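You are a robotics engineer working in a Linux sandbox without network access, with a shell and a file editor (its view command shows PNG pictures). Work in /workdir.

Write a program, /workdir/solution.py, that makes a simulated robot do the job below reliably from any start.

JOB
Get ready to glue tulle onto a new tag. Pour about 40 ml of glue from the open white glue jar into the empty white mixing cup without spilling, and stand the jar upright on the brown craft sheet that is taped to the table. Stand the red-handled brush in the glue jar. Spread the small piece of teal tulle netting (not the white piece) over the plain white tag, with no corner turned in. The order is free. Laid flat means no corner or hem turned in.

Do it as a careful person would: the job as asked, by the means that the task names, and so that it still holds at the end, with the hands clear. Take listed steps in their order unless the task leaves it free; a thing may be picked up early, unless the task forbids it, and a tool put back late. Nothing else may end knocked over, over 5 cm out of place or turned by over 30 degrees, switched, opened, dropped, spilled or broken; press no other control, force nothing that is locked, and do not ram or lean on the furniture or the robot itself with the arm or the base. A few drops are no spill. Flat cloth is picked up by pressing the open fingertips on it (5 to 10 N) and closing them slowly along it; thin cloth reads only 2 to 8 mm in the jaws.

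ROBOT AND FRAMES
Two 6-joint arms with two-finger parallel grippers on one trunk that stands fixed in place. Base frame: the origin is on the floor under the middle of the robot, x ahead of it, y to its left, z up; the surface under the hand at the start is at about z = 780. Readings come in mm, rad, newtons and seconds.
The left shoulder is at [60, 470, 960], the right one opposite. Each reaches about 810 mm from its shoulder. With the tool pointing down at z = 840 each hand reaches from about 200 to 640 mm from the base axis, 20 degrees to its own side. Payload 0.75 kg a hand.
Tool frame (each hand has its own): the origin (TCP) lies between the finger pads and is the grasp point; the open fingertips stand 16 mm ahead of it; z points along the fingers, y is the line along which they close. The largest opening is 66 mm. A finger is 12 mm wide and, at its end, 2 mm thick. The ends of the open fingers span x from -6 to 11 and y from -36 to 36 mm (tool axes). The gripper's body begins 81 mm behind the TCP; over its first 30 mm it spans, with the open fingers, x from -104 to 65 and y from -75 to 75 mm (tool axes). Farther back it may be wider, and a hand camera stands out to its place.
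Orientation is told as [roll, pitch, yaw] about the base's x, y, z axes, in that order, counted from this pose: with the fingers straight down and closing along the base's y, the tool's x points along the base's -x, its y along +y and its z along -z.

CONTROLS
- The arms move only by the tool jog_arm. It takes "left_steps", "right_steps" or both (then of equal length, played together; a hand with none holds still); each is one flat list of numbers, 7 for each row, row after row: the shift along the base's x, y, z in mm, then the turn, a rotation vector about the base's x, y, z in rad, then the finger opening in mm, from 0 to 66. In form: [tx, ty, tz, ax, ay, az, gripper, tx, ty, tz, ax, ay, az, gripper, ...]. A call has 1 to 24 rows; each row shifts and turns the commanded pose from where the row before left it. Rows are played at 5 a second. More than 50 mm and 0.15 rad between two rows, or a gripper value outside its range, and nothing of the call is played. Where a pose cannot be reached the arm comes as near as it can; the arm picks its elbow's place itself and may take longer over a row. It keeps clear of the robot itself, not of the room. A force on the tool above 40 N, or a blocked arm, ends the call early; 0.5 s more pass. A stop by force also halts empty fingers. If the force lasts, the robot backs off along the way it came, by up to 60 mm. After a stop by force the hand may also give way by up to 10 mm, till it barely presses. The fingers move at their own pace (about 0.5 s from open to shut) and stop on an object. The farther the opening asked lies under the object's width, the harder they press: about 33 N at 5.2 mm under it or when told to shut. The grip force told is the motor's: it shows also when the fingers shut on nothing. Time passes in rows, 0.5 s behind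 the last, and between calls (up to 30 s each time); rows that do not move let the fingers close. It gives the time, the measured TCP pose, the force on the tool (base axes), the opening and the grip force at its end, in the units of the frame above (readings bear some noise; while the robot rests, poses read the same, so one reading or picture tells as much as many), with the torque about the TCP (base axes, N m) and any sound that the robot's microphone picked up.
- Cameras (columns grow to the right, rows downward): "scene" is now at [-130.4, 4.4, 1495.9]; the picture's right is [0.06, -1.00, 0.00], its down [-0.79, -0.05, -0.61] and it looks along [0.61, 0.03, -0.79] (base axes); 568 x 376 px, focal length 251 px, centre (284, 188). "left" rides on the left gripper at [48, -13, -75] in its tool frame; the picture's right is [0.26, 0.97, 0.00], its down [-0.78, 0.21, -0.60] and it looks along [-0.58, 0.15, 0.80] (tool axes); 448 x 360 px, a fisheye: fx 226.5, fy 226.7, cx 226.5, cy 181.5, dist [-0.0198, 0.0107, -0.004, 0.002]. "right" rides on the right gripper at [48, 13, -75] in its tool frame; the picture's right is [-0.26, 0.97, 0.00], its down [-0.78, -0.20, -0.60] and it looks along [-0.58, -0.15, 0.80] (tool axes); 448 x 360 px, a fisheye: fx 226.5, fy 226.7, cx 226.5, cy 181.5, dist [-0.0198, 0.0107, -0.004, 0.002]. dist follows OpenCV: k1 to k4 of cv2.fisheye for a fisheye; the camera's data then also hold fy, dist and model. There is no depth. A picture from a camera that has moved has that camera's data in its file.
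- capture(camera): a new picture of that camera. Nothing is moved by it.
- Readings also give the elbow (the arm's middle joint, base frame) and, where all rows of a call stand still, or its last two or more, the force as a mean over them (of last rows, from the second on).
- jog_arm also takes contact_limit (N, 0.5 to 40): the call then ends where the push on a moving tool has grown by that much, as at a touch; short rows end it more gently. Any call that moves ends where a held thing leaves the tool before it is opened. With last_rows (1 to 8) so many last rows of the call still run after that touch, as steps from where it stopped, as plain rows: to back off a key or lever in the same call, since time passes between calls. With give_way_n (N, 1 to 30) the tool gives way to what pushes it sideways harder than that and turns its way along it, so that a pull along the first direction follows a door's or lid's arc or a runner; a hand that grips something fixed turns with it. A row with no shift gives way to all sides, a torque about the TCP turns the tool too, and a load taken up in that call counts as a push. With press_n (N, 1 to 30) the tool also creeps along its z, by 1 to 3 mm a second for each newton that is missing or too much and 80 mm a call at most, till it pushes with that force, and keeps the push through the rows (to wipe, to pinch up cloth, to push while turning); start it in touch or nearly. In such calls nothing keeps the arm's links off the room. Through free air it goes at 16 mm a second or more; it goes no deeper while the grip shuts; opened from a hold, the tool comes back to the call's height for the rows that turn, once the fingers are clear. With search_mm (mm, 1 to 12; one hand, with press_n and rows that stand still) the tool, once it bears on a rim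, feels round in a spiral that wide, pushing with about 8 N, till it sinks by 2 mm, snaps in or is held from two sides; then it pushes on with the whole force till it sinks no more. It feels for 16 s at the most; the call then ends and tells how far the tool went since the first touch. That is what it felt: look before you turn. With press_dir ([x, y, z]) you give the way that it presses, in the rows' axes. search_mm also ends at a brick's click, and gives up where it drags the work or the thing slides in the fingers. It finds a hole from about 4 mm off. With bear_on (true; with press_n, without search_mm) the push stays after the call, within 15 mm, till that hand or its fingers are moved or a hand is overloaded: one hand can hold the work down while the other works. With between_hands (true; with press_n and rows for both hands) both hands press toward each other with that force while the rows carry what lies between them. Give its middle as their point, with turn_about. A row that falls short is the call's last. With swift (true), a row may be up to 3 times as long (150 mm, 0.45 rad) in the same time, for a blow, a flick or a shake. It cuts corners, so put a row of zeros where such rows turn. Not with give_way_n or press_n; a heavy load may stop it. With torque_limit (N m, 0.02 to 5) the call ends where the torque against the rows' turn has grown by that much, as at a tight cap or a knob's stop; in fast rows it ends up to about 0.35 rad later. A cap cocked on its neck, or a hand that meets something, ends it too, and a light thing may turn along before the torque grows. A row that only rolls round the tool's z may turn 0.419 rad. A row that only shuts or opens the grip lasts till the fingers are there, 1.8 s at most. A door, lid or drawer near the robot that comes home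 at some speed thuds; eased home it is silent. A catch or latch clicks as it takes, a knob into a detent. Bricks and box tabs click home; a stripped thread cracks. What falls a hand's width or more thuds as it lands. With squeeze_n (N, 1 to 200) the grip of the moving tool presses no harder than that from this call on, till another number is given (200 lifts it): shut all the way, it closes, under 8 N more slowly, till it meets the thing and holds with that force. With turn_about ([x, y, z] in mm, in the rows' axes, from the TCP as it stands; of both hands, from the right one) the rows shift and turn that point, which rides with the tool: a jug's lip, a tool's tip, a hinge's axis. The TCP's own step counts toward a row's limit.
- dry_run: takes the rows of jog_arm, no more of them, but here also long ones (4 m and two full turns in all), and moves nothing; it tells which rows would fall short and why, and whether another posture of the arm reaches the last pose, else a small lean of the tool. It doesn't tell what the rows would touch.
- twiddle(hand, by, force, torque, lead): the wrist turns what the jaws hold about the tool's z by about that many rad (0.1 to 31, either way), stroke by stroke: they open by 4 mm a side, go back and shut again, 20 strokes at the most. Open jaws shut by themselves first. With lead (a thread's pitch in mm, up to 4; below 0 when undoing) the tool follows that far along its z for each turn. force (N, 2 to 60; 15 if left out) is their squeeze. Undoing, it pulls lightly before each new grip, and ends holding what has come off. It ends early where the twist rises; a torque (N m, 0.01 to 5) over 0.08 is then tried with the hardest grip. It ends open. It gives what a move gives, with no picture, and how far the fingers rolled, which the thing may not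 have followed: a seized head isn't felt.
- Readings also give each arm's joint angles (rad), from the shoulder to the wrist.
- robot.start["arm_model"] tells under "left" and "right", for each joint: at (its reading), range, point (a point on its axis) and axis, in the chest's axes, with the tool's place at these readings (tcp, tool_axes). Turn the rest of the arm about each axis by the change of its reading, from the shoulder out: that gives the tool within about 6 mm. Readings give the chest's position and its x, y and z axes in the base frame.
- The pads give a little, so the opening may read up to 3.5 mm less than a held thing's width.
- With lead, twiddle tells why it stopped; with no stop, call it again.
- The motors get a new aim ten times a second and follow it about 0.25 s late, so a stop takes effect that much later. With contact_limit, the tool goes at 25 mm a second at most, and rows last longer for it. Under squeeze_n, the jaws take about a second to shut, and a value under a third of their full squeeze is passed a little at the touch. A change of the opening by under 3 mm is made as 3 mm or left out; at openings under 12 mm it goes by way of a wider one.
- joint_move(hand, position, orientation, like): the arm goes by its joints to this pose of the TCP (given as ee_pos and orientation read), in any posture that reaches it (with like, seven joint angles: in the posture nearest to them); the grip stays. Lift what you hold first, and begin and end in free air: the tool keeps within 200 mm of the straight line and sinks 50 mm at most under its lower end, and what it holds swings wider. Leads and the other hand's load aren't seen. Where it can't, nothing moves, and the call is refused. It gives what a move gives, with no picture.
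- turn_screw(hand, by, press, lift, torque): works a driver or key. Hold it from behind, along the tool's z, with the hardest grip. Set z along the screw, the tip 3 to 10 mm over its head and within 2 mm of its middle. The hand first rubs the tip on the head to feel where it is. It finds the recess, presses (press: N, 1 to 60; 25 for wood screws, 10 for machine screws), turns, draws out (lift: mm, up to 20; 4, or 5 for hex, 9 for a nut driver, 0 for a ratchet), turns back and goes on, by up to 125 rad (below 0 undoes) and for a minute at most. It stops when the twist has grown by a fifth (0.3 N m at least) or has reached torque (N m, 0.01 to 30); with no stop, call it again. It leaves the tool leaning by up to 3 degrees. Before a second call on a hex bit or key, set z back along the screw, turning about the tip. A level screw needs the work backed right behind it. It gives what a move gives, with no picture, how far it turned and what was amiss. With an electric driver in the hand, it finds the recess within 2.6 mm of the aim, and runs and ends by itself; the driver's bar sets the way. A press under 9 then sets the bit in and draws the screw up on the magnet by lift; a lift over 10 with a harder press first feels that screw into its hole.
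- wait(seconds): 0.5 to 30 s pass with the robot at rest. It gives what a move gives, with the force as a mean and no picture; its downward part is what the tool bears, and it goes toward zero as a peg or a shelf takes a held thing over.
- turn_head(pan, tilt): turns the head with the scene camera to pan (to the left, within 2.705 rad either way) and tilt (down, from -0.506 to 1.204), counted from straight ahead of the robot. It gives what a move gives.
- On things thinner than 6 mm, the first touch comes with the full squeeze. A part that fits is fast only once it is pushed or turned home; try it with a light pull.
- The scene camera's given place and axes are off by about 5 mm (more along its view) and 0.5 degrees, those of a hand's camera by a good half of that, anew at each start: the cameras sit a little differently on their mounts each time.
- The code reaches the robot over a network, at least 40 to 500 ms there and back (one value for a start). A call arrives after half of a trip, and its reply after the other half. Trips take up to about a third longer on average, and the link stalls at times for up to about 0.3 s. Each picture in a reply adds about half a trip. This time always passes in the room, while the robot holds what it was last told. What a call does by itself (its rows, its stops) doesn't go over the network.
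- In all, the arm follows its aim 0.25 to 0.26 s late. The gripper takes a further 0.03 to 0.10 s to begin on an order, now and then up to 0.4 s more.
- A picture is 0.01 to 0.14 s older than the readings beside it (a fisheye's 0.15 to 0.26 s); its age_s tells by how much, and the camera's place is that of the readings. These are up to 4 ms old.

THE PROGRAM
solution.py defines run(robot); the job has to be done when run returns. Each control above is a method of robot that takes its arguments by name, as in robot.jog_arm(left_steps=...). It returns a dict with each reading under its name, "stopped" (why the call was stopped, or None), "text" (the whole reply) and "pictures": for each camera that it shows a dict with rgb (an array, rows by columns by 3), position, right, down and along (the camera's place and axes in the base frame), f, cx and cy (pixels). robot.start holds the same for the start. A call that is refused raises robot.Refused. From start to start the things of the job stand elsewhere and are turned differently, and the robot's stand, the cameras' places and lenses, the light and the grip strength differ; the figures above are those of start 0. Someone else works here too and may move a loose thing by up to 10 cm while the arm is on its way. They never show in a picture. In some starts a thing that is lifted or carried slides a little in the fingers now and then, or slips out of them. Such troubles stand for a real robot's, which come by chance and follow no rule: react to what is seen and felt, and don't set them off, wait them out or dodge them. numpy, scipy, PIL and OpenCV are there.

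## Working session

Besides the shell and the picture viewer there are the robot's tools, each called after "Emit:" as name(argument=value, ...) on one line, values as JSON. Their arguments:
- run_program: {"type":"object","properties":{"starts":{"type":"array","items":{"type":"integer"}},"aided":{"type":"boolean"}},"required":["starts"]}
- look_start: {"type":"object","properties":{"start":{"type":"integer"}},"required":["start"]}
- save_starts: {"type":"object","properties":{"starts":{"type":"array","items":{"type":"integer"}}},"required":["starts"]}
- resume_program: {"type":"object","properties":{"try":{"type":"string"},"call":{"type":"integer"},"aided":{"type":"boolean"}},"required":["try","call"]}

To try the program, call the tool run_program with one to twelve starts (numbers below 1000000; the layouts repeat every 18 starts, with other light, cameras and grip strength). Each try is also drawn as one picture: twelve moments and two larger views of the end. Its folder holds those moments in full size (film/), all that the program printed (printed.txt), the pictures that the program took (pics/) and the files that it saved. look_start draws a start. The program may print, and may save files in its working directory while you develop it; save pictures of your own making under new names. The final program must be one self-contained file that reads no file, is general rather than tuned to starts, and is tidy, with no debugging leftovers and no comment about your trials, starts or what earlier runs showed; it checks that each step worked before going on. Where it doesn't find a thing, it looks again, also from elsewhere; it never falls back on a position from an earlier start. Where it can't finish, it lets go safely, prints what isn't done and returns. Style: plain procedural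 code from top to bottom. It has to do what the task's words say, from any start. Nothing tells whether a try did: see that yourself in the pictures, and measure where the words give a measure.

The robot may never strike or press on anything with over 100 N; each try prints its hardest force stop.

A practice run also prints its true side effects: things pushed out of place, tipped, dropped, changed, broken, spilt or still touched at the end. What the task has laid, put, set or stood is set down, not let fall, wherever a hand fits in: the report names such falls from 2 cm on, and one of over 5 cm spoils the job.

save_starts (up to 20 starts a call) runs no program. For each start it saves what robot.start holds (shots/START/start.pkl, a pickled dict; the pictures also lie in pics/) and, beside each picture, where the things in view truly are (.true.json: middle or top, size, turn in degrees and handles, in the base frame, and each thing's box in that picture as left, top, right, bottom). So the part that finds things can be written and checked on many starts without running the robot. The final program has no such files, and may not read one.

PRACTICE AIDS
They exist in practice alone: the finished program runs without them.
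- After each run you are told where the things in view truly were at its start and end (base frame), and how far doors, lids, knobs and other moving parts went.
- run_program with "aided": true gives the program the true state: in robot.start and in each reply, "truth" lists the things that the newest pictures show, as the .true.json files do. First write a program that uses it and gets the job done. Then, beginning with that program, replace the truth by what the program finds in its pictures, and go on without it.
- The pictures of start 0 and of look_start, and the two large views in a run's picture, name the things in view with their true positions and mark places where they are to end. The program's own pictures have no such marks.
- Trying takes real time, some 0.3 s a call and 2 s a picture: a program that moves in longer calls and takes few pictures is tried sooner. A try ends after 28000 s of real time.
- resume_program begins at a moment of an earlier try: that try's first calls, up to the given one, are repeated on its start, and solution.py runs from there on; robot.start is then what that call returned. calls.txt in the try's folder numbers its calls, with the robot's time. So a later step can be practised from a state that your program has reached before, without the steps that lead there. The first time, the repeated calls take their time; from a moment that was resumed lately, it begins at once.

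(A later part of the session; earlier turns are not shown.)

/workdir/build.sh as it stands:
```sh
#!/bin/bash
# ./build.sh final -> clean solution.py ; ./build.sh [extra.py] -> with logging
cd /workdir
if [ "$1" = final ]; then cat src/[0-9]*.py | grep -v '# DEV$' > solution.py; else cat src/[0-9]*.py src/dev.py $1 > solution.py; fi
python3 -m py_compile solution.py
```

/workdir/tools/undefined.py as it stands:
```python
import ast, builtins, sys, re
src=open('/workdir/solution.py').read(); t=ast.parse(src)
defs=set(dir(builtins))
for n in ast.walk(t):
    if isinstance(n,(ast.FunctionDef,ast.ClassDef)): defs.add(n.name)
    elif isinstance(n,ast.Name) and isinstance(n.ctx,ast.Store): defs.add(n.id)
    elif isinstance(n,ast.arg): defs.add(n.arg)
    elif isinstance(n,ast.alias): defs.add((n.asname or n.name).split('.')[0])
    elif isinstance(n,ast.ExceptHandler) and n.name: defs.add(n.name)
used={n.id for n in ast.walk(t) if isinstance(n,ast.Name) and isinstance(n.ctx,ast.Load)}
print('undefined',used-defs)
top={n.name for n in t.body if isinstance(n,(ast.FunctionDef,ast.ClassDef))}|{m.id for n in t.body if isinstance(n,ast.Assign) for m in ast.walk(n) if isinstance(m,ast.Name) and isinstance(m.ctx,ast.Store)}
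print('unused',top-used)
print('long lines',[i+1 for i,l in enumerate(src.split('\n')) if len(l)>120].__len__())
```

Emit:
run_program(starts=[3017,3010,3008,3020,3018,3006,407711,2027], aided=true)

```text
start 3017: the program ran to its end; ended at 184 s after 101 calls; force stops 0; side effects: cup tipped; spilled 44 ml or g; cup was pushed out of place; cup is still touched; something was spilt; picture: runs/047_start3017/film.png
truly, at the start (base frame, mm): glue jar middle [423.0, 470.0, 822.0], turned 128.0 degrees; mixing cup middle [271.0, 485.0, 805.0], turned -111.0 degrees; craft sheet top [690.0, -30.0, 780.0], turned -90.0 degrees; glue brush middle [288.0, -155.0, 785.0], turned -90.0 degrees; tulle piece middle [440.0, -151.0, 783.0], its own corners [[400.0, -120.0, 780.0], [411.0, -192.0, 781.0], [480.0, -184.0, 781.0], [468.0, -109.0, 782.0]], 99% lying open; white chipboard tag top [352.0, 313.0, 781.0], turned 139.0 degrees; white chipboard tag middle [352.0, 313.0, 781.0], turned 139.0 degrees; brown chipboard tag middle [600.0, 330.0, 781.0], turned -87.0 degrees; grey chipboard tag middle [600.0, 530.0, 781.0], turned -88.0 degrees
truly, at the end (base frame, mm): glue jar middle [573.0, 75.0, 823.0], turned 73.0 degrees; mixing cup middle [697.0, 322.0, 1153.0], turned -101.0 degrees; craft sheet top [690.0, -30.0, 780.0], turned -90.0 degrees; glue brush middle [288.0, -155.0, 785.0], turned -90.0 degrees; tulle piece middle [440.0, -151.0, 783.0], its own corners [[400.0, -120.0, 780.0], [411.0, -192.0, 781.0], [480.0, -184.0, 781.0], [468.0, -109.0, 782.0]], 99% lying open; white chipboard tag top [352.0, 313.0, 781.0], turned 139.0 degrees; dream stamp middle [750.0, 335.0, 793.0], turned -84.0 degrees; brown chipboard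 tag middle [600.0, 330.0, 781.0], turned -87.0 degrees; tulle piece middle [638.0, 191.0, 783.0], its own corners [[575.0, 236.0, 781.0], [578.0, 138.0, 781.0], [700.0, 138.0, 781.0], [697.0, 245.0, 782.0]], 92% lying open; thanks stamp middle [740.0, 425.0, 793.0], turned -93.0 degrees; navy ink pad lid middle [845.0, 370.0, 794.0], turned -90.0 degrees; heat tool middle [597.0, -579.0, 805.0], turned -65.0 degrees; wide brush middle [967.0, 136.0, 865.0], turned -12.0 degrees; grey chipboard tag middle [600.0, 530.0, 781.0], turned -88.0 degrees
truly, parts that move: embosser lever turns from -28 (shut) to 0 (open) degrees: -28 at the start, -28 to -28 on the way, -28 at the end
The cup holds about 39 ml of glue.

start 3010: the program ran to its end; ended at 196 s after 106 calls; force stops 0; side effects: cup tipped; spilled 36 ml or g; cup was pushed out of place; cup is still touched; something was spilt; picture: runs/047_start3010/film.png
truly, at the start (base frame, mm): glue jar middle [504.0, 298.0, 822.0], turned 94.0 degrees; mixing cup middle [361.0, 402.0, 805.0], turned -118.0 degrees; craft sheet top [740.0, 70.0, 780.0], turned -90.0 degrees; glue brush middle [338.0, -55.0, 785.0], turned -90.0 degrees; tulle piece middle [490.0, -51.0, 783.0], its own corners [[450.0, -20.0, 780.0], [461.0, -92.0, 781.0], [530.0, -84.0, 781.0], [518.0, -9.0, 782.0]], 99% lying open; white chipboard tag top [472.0, 180.0, 781.0], turned 93.0 degrees; heat tool middle [647.0, -479.0, 805.0], turned -65.0 degrees; sponge middle [765.0, -480.0, 796.0]; white chipboard tag middle [472.0, 180.0, 781.0], turned 93.0 degrees
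truly, at the end (base frame, mm): glue jar middle [657.0, 166.0, 823.0], turned 62.0 degrees; mixing cup middle [699.0, 319.0, 1150.0], turned -110.0 degrees; craft sheet top [740.0, 70.0, 780.0], turned -90.0 degrees; glue brush middle [338.0, -55.0, 785.0], turned -90.0 degrees; tulle piece middle [490.0, -51.0, 783.0], its own corners [[450.0, -20.0, 780.0], [461.0, -92.0, 781.0], [530.0, -84.0, 781.0], [518.0, -9.0, 782.0]], 99% lying open; white chipboard tag top [472.0, 180.0, 781.0], turned 93.0 degrees; tulle piece middle [688.0, 289.0, 782.0], its own corners [[625.0, 336.0, 780.0], [627.0, 236.0, 781.0], [750.0, 235.0, 781.0], [747.0, 345.0, 780.0]], 97% lying open; brown chipboard tag middle [650.0, 430.0, 781.0], turned -87.0 degrees; dream stamp middle [800.0, 435.0, 793.0], turned -84.0 degrees; white chipboard tag middle [472.0, 180.0, 781.0], turned 93.0 degrees; flat brush middle [994.0, 223.0, 865.0], turned 104.0 degrees; decorated tag middle [735.0, 49.0, 792.0], turned -87.0 degrees; heat tool middle [647.0, -479.0, 805.0], turned -65.0 degrees; wide brush middle [1017.0, 236.0, 865.0], turned -12.0 degrees; navy ink pad lid middle [895.0, 470.0, 794.0], turned -90.0 degrees
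The cup holds about 38 ml of glue.

start 3008: the program ran to its end; ended at 196 s after 113 calls; force stops 0; side effects: cup tipped; spilled 42 ml or g; cup was pushed out of place; cup is still touched; something was spilt; picture: runs/047_start3008/film.png
truly, at the start (base frame, mm): glue jar middle [502.0, 291.0, 822.0], turned -167.0 degrees; mixing cup middle [491.0, 174.0, 805.0], turned 109.0 degrees; craft sheet top [740.0, 70.0, 780.0], turned -90.0 degrees; glue brush middle [338.0, -55.0, 785.0], turned -90.0 degrees; tulle piece middle [490.0, -51.0, 783.0], its own corners [[450.0, -20.0, 780.0], [461.0, -92.0, 781.0], [530.0, -84.0, 781.0], [518.0, -9.0, 782.0]], 99% lying open; white chipboard tag top [451.0, 74.0, 781.0], turned -76.0 degrees; white chipboard tag middle [451.0, 74.0, 781.0], turned -76.0 degrees
truly, at the end (base frame, mm): glue jar middle [650.0, 167.0, 823.0], turned -139.0 degrees; mixing cup middle [692.0, 313.0, 1161.0], turned 20.0 degrees; craft sheet top [740.0, 70.0, 780.0], turned -90.0 degrees; glue brush middle [338.0, -55.0, 785.0], turned -90.0 degrees; tulle piece middle [490.0, -51.0, 783.0], its own corners [[450.0, -20.0, 780.0], [461.0, -92.0, 781.0], [530.0, -84.0, 781.0], [518.0, -9.0, 782.0]], 99% lying open; white chipboard tag top [451.0, 74.0, 781.0], turned -76.0 degrees; tulle piece middle [688.0, 288.0, 782.0], its own corners [[625.0, 336.0, 780.0], [628.0, 235.0, 781.0], [750.0, 234.0, 781.0], [747.0, 346.0, 780.0]], 96% lying open; brown chipboard tag middle [650.0, 430.0, 781.0], turned -87.0 degrees; decorated tag middle [735.0, 49.0, 792.0], turned -87.0 degrees; heat tool middle [647.0, -479.0, 805.0], turned -65.0 degrees; wide brush middle [1017.0, 236.0, 865.0], turned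 -12.0 degrees
truly, parts that move: heat tool switch slides from 0 (shut) to 10 (open) mm: 0 at the start, 0 to 0 on the way, 0 at the end
The cup holds about 42 ml of glue.

start 3020: the program ran to its end; ended at 197 s after 102 calls; force stops 0; side effects: cup tipped; spilled 40 ml or g; cup was pushed out of place; cup is still touched; something was spilt; picture: runs/047_start3020/film.png
truly, at the start (base frame, mm): glue jar middle [463.0, 307.0, 822.0], turned -150.0 degrees; mixing cup middle [425.0, 441.0, 805.0], turned 167.0 degrees; craft sheet top [690.0, 70.0, 780.0], turned -90.0 degrees; glue brush middle [288.0, -55.0, 785.0], turned -90.0 degrees; tulle piece middle [440.0, -51.0, 783.0], its own corners [[400.0, -20.0, 780.0], [411.0, -92.0, 781.0], [480.0, -84.0, 781.0], [468.0, -9.0, 782.0]], 99% lying open; white chipboard tag top [330.0, 206.0, 781.0], turned 110.0 degrees; white chipboard tag middle [330.0, 206.0, 781.0], turned 110.0 degrees
truly, at the end (base frame, mm): glue jar middle [609.0, 167.0, 823.0], turned -174.0 degrees; mixing cup middle [698.0, 311.0, 1150.0], turned -12.0 degrees; craft sheet top [690.0, 70.0, 780.0], turned -90.0 degrees; glue brush middle [288.0, -55.0, 785.0], turned -90.0 degrees; tulle piece middle [440.0, -51.0, 783.0], its own corners [[400.0, -20.0, 780.0], [411.0, -92.0, 781.0], [480.0, -84.0, 781.0], [468.0, -9.0, 782.0]], 99% lying open; white chipboard tag top [330.0, 206.0, 781.0], turned 110.0 degrees; tulle piece middle [638.0, 290.0, 783.0], its own corners [[575.0, 336.0, 781.0], [576.0, 239.0, 781.0], [699.0, 235.0, 781.0], [697.0, 345.0, 780.0]], 95% lying open; dream stamp middle [750.0, 435.0, 793.0], turned -84.0 degrees; brown chipboard tag middle [600.0,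 430.0, 781.0], turned -87.0 degrees; heat tool middle [597.0, -479.0, 805.0], turned -65.0 degrees; wide brush middle [967.0, 236.0, 865.0], turned -12.0 degrees; fine brush middle [972.0, 199.0, 865.0], turned -131.0 degrees; decorated tag middle [685.0, 49.0, 792.0], turned -87.0 degrees; navy ink pad lid middle [845.0, 470.0, 794.0], turned -90.0 degrees; brush pot middle [965.0, 220.0, 830.0], turned -90.0 degrees
The cup holds about 38 ml of glue.

start 3018: the program ran to its end; ended at 179 s after 101 calls; force stops 0; side effects: cup tipped; spilled 42 ml or g; cup was pushed out of place; cup is still touched; something was spilt; picture: runs/047_start3018/film.png
truly, at the start (base frame, mm): glue jar middle [388.0, 258.0, 822.0], turned 92.0 degrees; mixing cup middle [357.0, 429.0, 805.0], turned 167.0 degrees; craft sheet top [690.0, -30.0, 780.0], turned -90.0 degrees; glue brush middle [288.0, -155.0, 785.0], turned -90.0 degrees; tulle piece middle [440.0, -151.0, 783.0], its own corners [[400.0, -120.0, 780.0], [411.0, -192.0, 781.0], [480.0, -184.0, 781.0], [468.0, -109.0, 782.0]], 99% lying open; white chipboard tag top [353.0, 127.0, 781.0], turned -144.0 degrees; white chipboard tag middle [353.0, 127.0, 781.0], turned -144.0 degrees; brown chipboard tag middle [600.0, 330.0, 781.0], turned -87.0 degrees; grey chipboard tag middle [600.0, 530.0, 781.0], turned -88.0 degrees
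truly, at the end (base frame, mm): glue jar middle [589.0, 65.0, 823.0], turned 62.0 degrees; mixing cup middle [692.0, 314.0, 1154.0], turned -14.0 degrees; craft sheet top [690.0, -30.0, 780.0], turned -90.0 degrees; glue brush middle [288.0, -155.0, 785.0], turned -90.0 degrees; tulle piece middle [440.0, -151.0, 783.0], its own corners [[400.0, -120.0, 780.0], [411.0, -192.0, 781.0], [480.0, -184.0, 781.0], [468.0, -109.0, 782.0]], 99% lying open; white chipboard tag top [353.0, 127.0, 781.0], turned -144.0 degrees; dream stamp middle [750.0, 335.0, 793.0], turned -84.0 degrees; brown chipboard tag middle [600.0, 330.0, 781.0], turned -87.0 degrees; tulle piece middle [638.0, 191.0, 783.0], its own corners [[575.0, 236.0, 781.0], [578.0, 138.0, 781.0], [700.0, 138.0, 781.0], [697.0, 245.0, 782.0]], 92% lying open; thanks stamp middle [740.0, 425.0, 793.0], turned -93.0 degrees; navy ink pad lid middle [845.0, 370.0, 794.0], turned -90.0 degrees; heat tool middle [597.0, -579.0, 805.0], turned -65.0 degrees; wide brush middle [967.0, 136.0, 865.0], turned -12.0 degrees; grey chipboard tag middle [600.0, 530.0, 781.0], turned -88.0 degrees
truly, parts that move: embosser lever turns from -28 (shut) to 0 (open) degrees: -28 at the start, -28 to -28 on the way, -28 at the end
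The cup holds about 38 ml of glue.

start 3006: the program ran to its end; ended at 199 s after 120 calls; force stops 0; side effects: cup tipped; spilled 40 ml or g; cup was pushed out of place; cup is still touched; something was spilt; picture: runs/047_start3006/film.png
truly, at the start (base frame, mm): glue jar middle [492.0, 261.0, 822.0], turned 80.0 degrees; mixing cup middle [362.0, 340.0, 805.0], turned 40.0 degrees; craft sheet top [740.0, 120.0, 780.0], turned -90.0 degrees; glue brush middle [338.0, -5.0, 785.0], turned -90.0 degrees; tulle piece middle [490.0, -1.0, 783.0], its own corners [[450.0, 30.0, 780.0], [461.0, -42.0, 781.0], [530.0, -34.0, 781.0], [518.0, 41.0, 782.0]], 99% lying open; white chipboard tag top [370.0, 116.0, 781.0], turned -138.0 degrees; white chipboard tag middle [370.0, 116.0, 781.0], turned -138.0 degrees
truly, at the end (base frame, mm): glue jar middle [645.0, 235.0, 823.0], turned 59.0 degrees; mixing cup middle [719.0, 345.0, 1141.0], turned 82.0 degrees; craft sheet top [740.0, 120.0, 780.0], turned -90.0 degrees; glue brush middle [338.0, -5.0, 785.0], turned -90.0 degrees; tulle piece middle [490.0, -1.0, 783.0], its own corners [[450.0, 30.0, 780.0], [461.0, -42.0, 781.0], [530.0, -34.0, 781.0], [518.0, 41.0, 782.0]], 99% lying open; white chipboard tag top [370.0, 116.0, 781.0], turned -138.0 degrees; tulle piece middle [689.0, 341.0, 782.0], its own corners [[625.0, 390.0, 780.0], [629.0, 286.0, 781.0], [751.0, 287.0, 781.0], [748.0, 397.0, 783.0]], 99% lying open; brown chipboard tag middle [650.0, 480.0, 781.0], turned -87.0 degrees; decorated tag middle [736.0, 99.0, 792.0], turned -87.0 degrees; wide brush middle [1017.0, 286.0, 865.0], turned -12.0 degrees; fine brush middle [1022.0, 249.0, 865.0], turned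 -131.0 degrees; heat tool middle [647.0, -429.0, 805.0], turned -65.0 degrees; navy ink pad lid middle [895.0, 520.0, 794.0], turned -90.0 degrees; brush pot middle [1015.0, 270.0, 830.0], turned -90.0 degrees
The cup holds about 39 ml of glue.

start 407711: the program ran to its end; ended at 248 s after 127 calls; force stops 0; side effects: cup tipped; spilled 44 ml or g; cup was pushed out of place; cup is still touched; something was spilt; picture: runs/047_start407711/film.png
truly, at the start (base frame, mm): glue jar middle [423.0, 470.0, 822.0], turned 128.0 degrees; mixing cup middle [271.0, 485.0, 805.0], turned -111.0 degrees; craft sheet top [690.0, -30.0, 780.0], turned -90.0 degrees; glue brush middle [288.0, -155.0, 785.0], turned -90.0 degrees; tulle piece middle [440.0, -151.0, 783.0], its own corners [[400.0, -120.0, 780.0], [411.0, -192.0, 781.0], [480.0, -184.0, 781.0], [468.0, -109.0, 782.0]], 99% lying open; white chipboard tag top [352.0, 313.0, 781.0], turned 139.0 degrees; heat tool switch middle [602.0, -590.0, 834.0], slid to 0.0 (shut 0.0, open 10.0); heat tool middle [597.0, -579.0, 805.0], turned -65.0 degrees; white chipboard tag middle [352.0, 313.0, 781.0], turned 139.0 degrees; paper towel middle [639.0, -299.0, 782.0], its own corners [[611.0, -216.0, 782.0], [561.0, -338.0, 781.0], [668.0, -382.0, 780.0], [718.0, -260.0, 781.0]], 100% lying open; sponge middle [715.0, -580.0, 796.0]
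truly, at the end (base frame, mm): glue jar middle [563.0, 72.0, 823.0], turned 92.0 degrees; mixing cup middle [700.0, 320.0, 1154.0], turned -101.0 degrees; craft sheet top [690.0, -30.0, 780.0], turned -90.0 degrees; glue brush middle [288.0, -155.0, 785.0], turned -90.0 degrees; tulle piece middle [440.0, -151.0, 783.0], its own corners [[400.0, -120.0, 780.0], [411.0, -192.0, 781.0], [480.0, -184.0, 781.0], [468.0, -109.0, 782.0]], 99% lying open; white chipboard tag top [352.0, 313.0, 781.0], turned 139.0 degrees; dream stamp middle [750.0, 335.0, 793.0], turned -84.0 degrees; brown chipboard tag middle [600.0, 330.0, 781.0], turned -87.0 degrees; tulle piece middle [638.0, 191.0, 783.0], its own corners [[575.0, 236.0, 781.0], [578.0, 139.0, 781.0], [700.0, 138.0, 781.0], [697.0, 245.0, 782.0]], 92% lying open; thanks stamp middle [740.0, 425.0, 793.0], turned -93.0 degrees; navy ink pad lid middle [845.0, 370.0, 794.0], turned -90.0 degrees; heat tool middle [597.0, -579.0, 805.0], turned -65.0 degrees; wide brush middle [967.0, 136.0, 865.0], turned -12.0 degrees; grey chipboard tag middle [600.0, 530.0, 781.0], turned -88.0 degrees
truly, parts that move: heat tool switch slides from 0 (shut) to 10 (open) mm: 0 at the start, 0 to 0 on the way, 0 at the end; embosser lever turns from -28 (shut) to 0 (open) degrees: -28 at the start, -28 to -28 on the way, -28 at the end
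The cup holds about 41 ml of glue.

start 2027: the program ran to its end; ended at 254 s after 126 calls; force stops 0; side effects: cup tipped; spilled 43 ml or g; cup was pushed out of place; cup is still touched; something was spilt; picture: runs/047_start2027/film.png
truly, at the start (base frame, mm): glue jar middle [423.0, 470.0, 822.0], turned 128.0 degrees; mixing cup middle [271.0, 485.0, 805.0], turned -111.0 degrees; craft sheet top [690.0, -30.0, 780.0], turned -90.0 degrees; glue brush middle [288.0, -155.0, 785.0], turned -90.0 degrees; tulle piece middle [440.0, -151.0, 783.0], its own corners [[400.0, -120.0, 780.0], [411.0, -192.0, 781.0], [480.0, -184.0, 781.0], [468.0, -109.0, 782.0]], 99% lying open; white chipboard tag top [352.0, 313.0, 781.0], turned 139.0 degrees; heat tool middle [597.0, -579.0, 805.0], turned -65.0 degrees; white chipboard tag middle [352.0, 313.0, 781.0], turned 139.0 degrees; paper towel middle [639.0, -299.0, 782.0], its own corners [[611.0, -216.0, 782.0], [561.0, -338.0, 781.0], [668.0, -382.0, 780.0], [718.0, -260.0, 781.0]], 100% lying open; sponge middle [715.0, -580.0, 796.0]; brown chipboard tag middle [600.0, 330.0, 781.0], turned -87.0 degrees; grey chipboard tag middle [600.0, 530.0, 781.0], turned -88.0 degrees
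truly, at the end (base frame, mm): glue jar middle [577.0, 69.0, 823.0], turned 64.0 degrees; mixing cup middle [698.0, 321.0, 1150.0], turned -103.0 degrees; craft sheet top [690.0, -30.0, 780.0], turned -90.0 degrees; glue brush middle [288.0, -155.0, 785.0], turned -90.0 degrees; tulle piece middle [440.0, -151.0, 783.0], its own corners [[400.0, -120.0, 780.0], [411.0, -192.0, 781.0], [480.0, -184.0, 781.0], [468.0, -109.0, 782.0]], 99% lying open; white chipboard tag top [352.0, 313.0, 781.0], turned 139.0 degrees; dream stamp middle [750.0, 335.0, 793.0], turned -84.0 degrees; brown chipboard tag middle [600.0, 330.0, 781.0], turned -87.0 degrees; tulle piece middle [638.0, 191.0, 783.0], its own corners [[575.0, 236.0, 781.0], [578.0, 139.0, 781.0], [700.0, 138.0, 781.0], [697.0, 245.0, 782.0]], 92% lying open; thanks stamp middle [740.0, 425.0, 793.0], turned -93.0 degrees; navy ink pad lid middle [845.0, 370.0, 794.0], turned -90.0 degrees; heat tool middle [597.0, -579.0, 805.0], turned -65.0 degrees; wide brush middle [967.0, 136.0, 865.0], turned -12.0 degrees; grey chipboard tag middle [600.0, 530.0, 781.0], turned -88.0 degrees
truly, parts that move: embosser lever turns from -28 (shut) to 0 (open) degrees: -28 at the start, -28 to -28 on the way, -28 at the end
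The cup holds about 43 ml of glue.
```

```bash
cd /workdir && echo '{"047": {"3017":44,"3010":36,"3008":42,"3020":40,"3018":42,"3006":40,"407711":44,"2027":43}}' > tools/more_ml.json; for d in runs/047_*; do echo $d $(grep -E "PORTION" $d/dev.txt | awk '{printf "%s:%s(%s) ", $3,$4,$NF}'); grep -E "TROUBLE|STOPPED|EXC" $d/dev.txt | cut -c1-140;  done
```

```text
runs/047_start2027 51.0:0.00(44) 57.0:0.06(44) 63.0:13.8(44) 67.2:28.8(44) 68.5:37.0(44) 69.0:43.2(44)
66s#12 STOPPED left stopped in row 9 (left hand): the held thing left the tool; the commanded pose is now the measured one 0.00
66s#12 TROUBLE Unfinished('the jar slipped out of the fingers')
runs/047_start3006 51.0:0.00(43) 57.0:0.85(44) 63.0:10.7(43) 67.9:30.3(43) 68.8:38.6(43)
runs/047_start3008 51.0:0.00(45) 57.0:13.2(45) 61.4:8.5(45) 66.7:25.6(45) 68.5:37.3(44) 69.0:42.1(45)
runs/047_start3010 51.0:0.00(44) 57.0:0.99(43) 63.0:13.9(44) 67.2:31.9(43) 67.9:37.7(43)
runs/047_start3017 51.0:0.00(48) 57.0:5.5(48) 62.9:25.2(48) 64.9:36.2(48) 65.4:39.3(48)
runs/047_start3018 51.0:0.00(47) 57.0:8.4(47) 62.3:18.9(46) 65.5:34.5(46) 66.0:38.5(47)
runs/047_start3020 51.0:0.00(46) 57.0:8.4(45) 62.3:15.1(45) 66.3:29.8(45) 67.3:38.3(45)
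runs/047_start407711 51.0:0.00(45) 57.0:0.00(45) 63.0:11.5(45) 67.7:31.6(45) 68.4:41.4(45)
62s#12 STOPPED left stopped in row 17 (left hand): the held thing left the tool; the commanded pose is now the measured one 0.00
62s#12 TROUBLE Unfinished('the jar slipped out of the fingers')
89s#18 STOPPED left stopped in row 8 (left hand): the held thing left the tool; the commanded pose is now the measured one 0.00
89s#18 TROUBLE Unfinished('the jar slipped out of the fingers')
```

```bash
cd /workdir && grep -E "crust|jar shut|STOPPED|notice jar| grip" runs/047_start407711/dev.txt | cut -c1-130 | head -19; echo; grep -E "crust|jar shut|STOPPED|notice jar| grip" runs/047_start2027/dev.txt | cut -c1-130| head -12; grep -H "slipped out" runs/0[2-4]*/dev.txt | cut -d: -f1,2 | cut -c6-40 | tr '\n' ';'; wc -l runs/036_start2027/calls.txt runs/037_start407711/calls.txt
```

```text
45s#9   notice jar ([420.1 466.4 880.6], 0.88) err[-2.87 -3.6]
51s#10   crust [421.8 470.4 861.4] [1.62 4.1 -3.6] 0.84 0.20
54s#11   crust [420.5 471.3 863.6] [-1.27 0.86 2.22] 0.56 0.31
56s#12   crust [420.7 472.1 863.2] [0.18 0.83 -0.43] 0.56 0.30
58s#12 jar shut 53.3 [30.8] [-0.85 0.72 -3.8]
62s#12 STOPPED left stopped in row 17 (left hand): the held thing left the tool; the commanded pose is now the measured one 0.00
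74s#15   notice jar ([337.5 417.9 880.0], 0.88) err[-7.5 -4.1]
80s#16   crust [343.1 423.5 862.4] [5.6 5.6 -2.64] 0.77 0.29
83s#17   crust [343.1 425.0 862.7] [0.02 1.52 0.30] 0.64 0.29
84s#18   crust [342.9 425.8 863.8] [-0.19 0.73 1.14] 0.63 0.34
87s#18 jar shut 53.3 [30.4] [-0.02 0.92 -6.1]
89s#18 STOPPED left stopped in row 8 (left hand): the held thing left the tool; the commanded pose is now the measured one 0.00
102s#21   notice jar ([345.6 421.8 875.2], 0.92) err[-3.4 -2.15]
108s#22   crust [347.3 425.4 861.3] [1.74 3.6 -3.7] 0.80 0.25
110s#23   crust [346.6 426.8 863.7] [-0.71 1.36 2.40] 0.63 0.27
112s#24   crust [346.6 427.5 863.7] [-0.01 0.79 0.04] 0.62 0.34
114s#24 jar shut 53.6 [30.9] [-1.55 0.40 -4.5]
120s#28   grip [1.22 -1.06 5.1] 0.23 53.6 J[279.0 372.0 866.0] tilt 1
124s#32   grip [1.30 -1.25 4.6] 0.25 53.6 J[270.0 395.0 880.0] tilt 23

49s#9   notice jar ([419.1 466.3 880.8], 0.86) err[-3.9 -3.7]
55s#10   crust [418.8 469.4 860.8] [-0.33 3.1 -4.2] 0.75 0.28
59s#11   crust [418.9 470.4 863.5] [0.17 1.01 2.63] 0.52 0.35
61s#12   crust [418.9 470.7 863.6] [-0.06 0.23 0.17] 0.54 0.34
63s#12 jar shut 54.0 [32.9] [-0.41 0.89 -4.6]
66s#12 STOPPED left stopped in row 9 (left hand): the held thing left the tool; the commanded pose is now the measured one 0.00
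83s#15   notice jar ([421.0 473.4 880.0], 0.91) err[-7.0 -4.6]
89s#16   crust [424.6 477.0 861.7] [3.6 3.7 -3.3] 0.69 0.31
92s#17   crust [424.2 478.4 862.8] [-0.39 1.36 1.10] 0.51 0.34
98s#18   crust [424.3 478.7 863.6] [0.06 0.28 0.73] 0.52 0.32
100s#18 jar shut 53.3 [32.7] [-1.38 -1.98 -2.36]
108s#22   grip [0.57 0.11 -1.97] 0.25 53.2 J[279.0 373.0 862.0] tilt 0
020_start0/dev.txt:582s#106 TROUBLE;025_start47/dev.txt:165s#21 TROUBLE;027_start72/dev.txt:275s#41 TROUBLE;027_start72/dev.txt:313s#48 TROUBLE;027_start77/dev.txt:142s#19 TROUBLE;028_start99/dev.txt:203s#33 TROUBLE;028_start99/dev.txt:375s#60 TROUBLE;028_start99/dev.txt:408s#66 TROUBLE;028_start99/dev.txt:535s#92 TROUBLE;032_start145/dev.txt:189s#35 TROUBL;038_start13/dev.txt:323s#55 TROUBLE;047_start2027/dev.txt:66s#12 TROUBL;047_start407711/dev.txt:62s#12 TROU;047_start407711/dev.txt:89s#18 TROU; 151 runs/036_start2027/calls.txt
 156 runs/037_start407711/calls.txt
 307 total
```

```bash
cd /workdir && python3 tools/lasttulle.py 043_start3011,351,93 043_start3015,460,128 043_start3006,375,116 043_start3008,453,62; for s in 3006 3015; do awk '{print $2, $4}' runs/043_start$s/calls.txt | awk '$2=="turn_head"{print "tulle done at call", NR, $1}' | head -1; done
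```

```text
tulle done at call 119 178.1
tulle done at call 144 224.2
```

View /workdir/view/a.png

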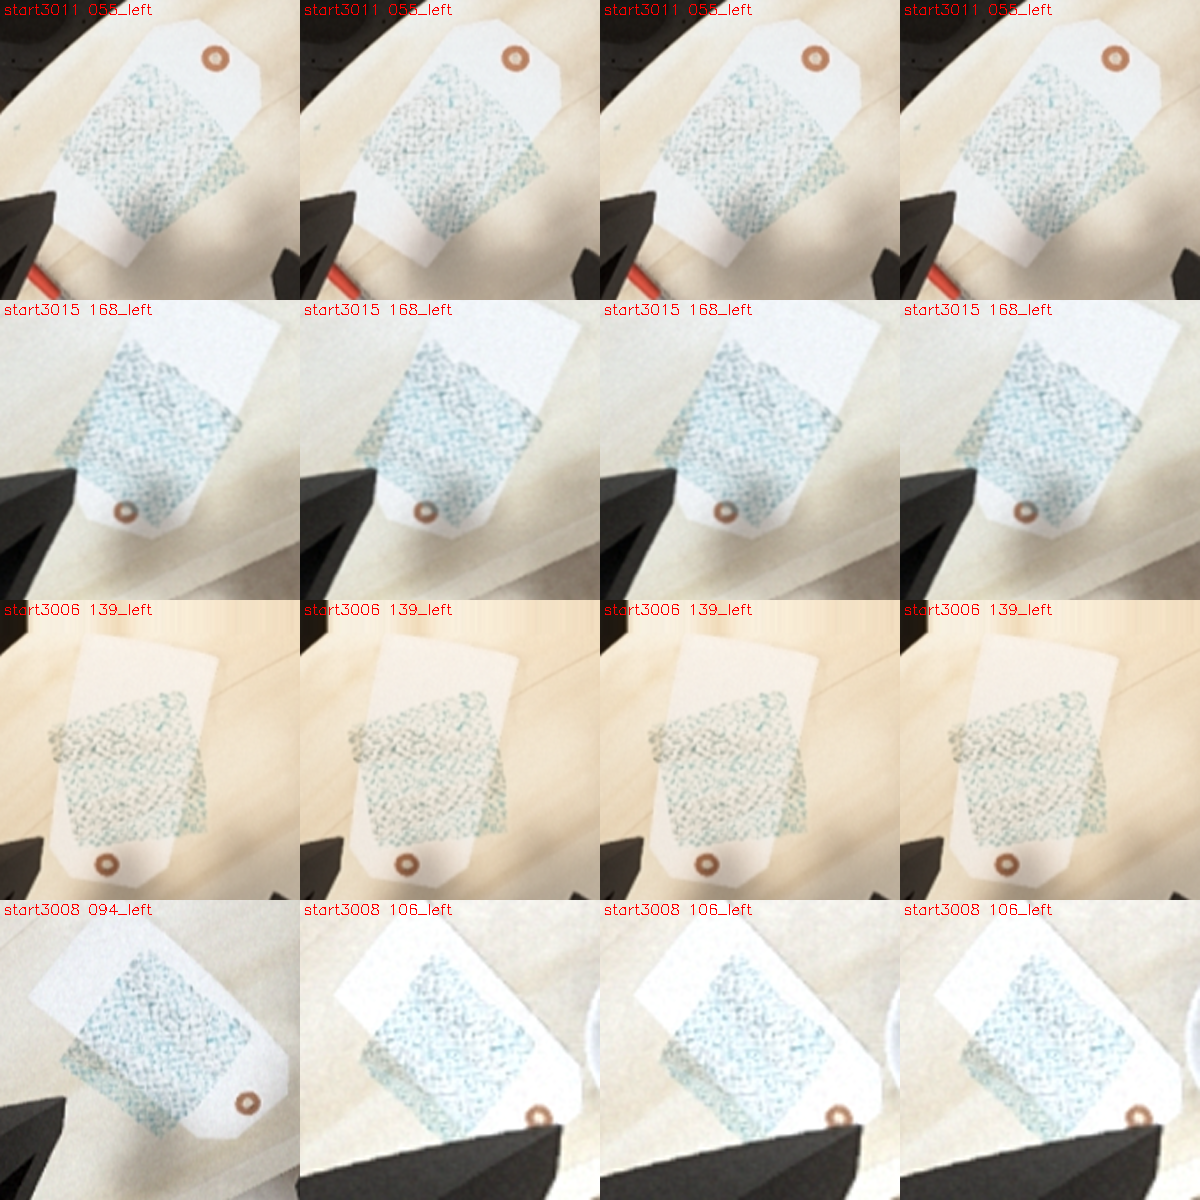

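```bash
cd /workdir && ./build.sh final && python3 tools/undefined.py; grep -nE "note\(|truth|DEV|SKIP|open\(|pickle" solution.py; cp solution.py final_v5.py; rm -rf src_v5; cp -r src src_v5; diff final_v4.py final_v5.py | grep -c '^[<>]'
```

```text
undefined set()
unused {'run'}
long lines 0
23
```

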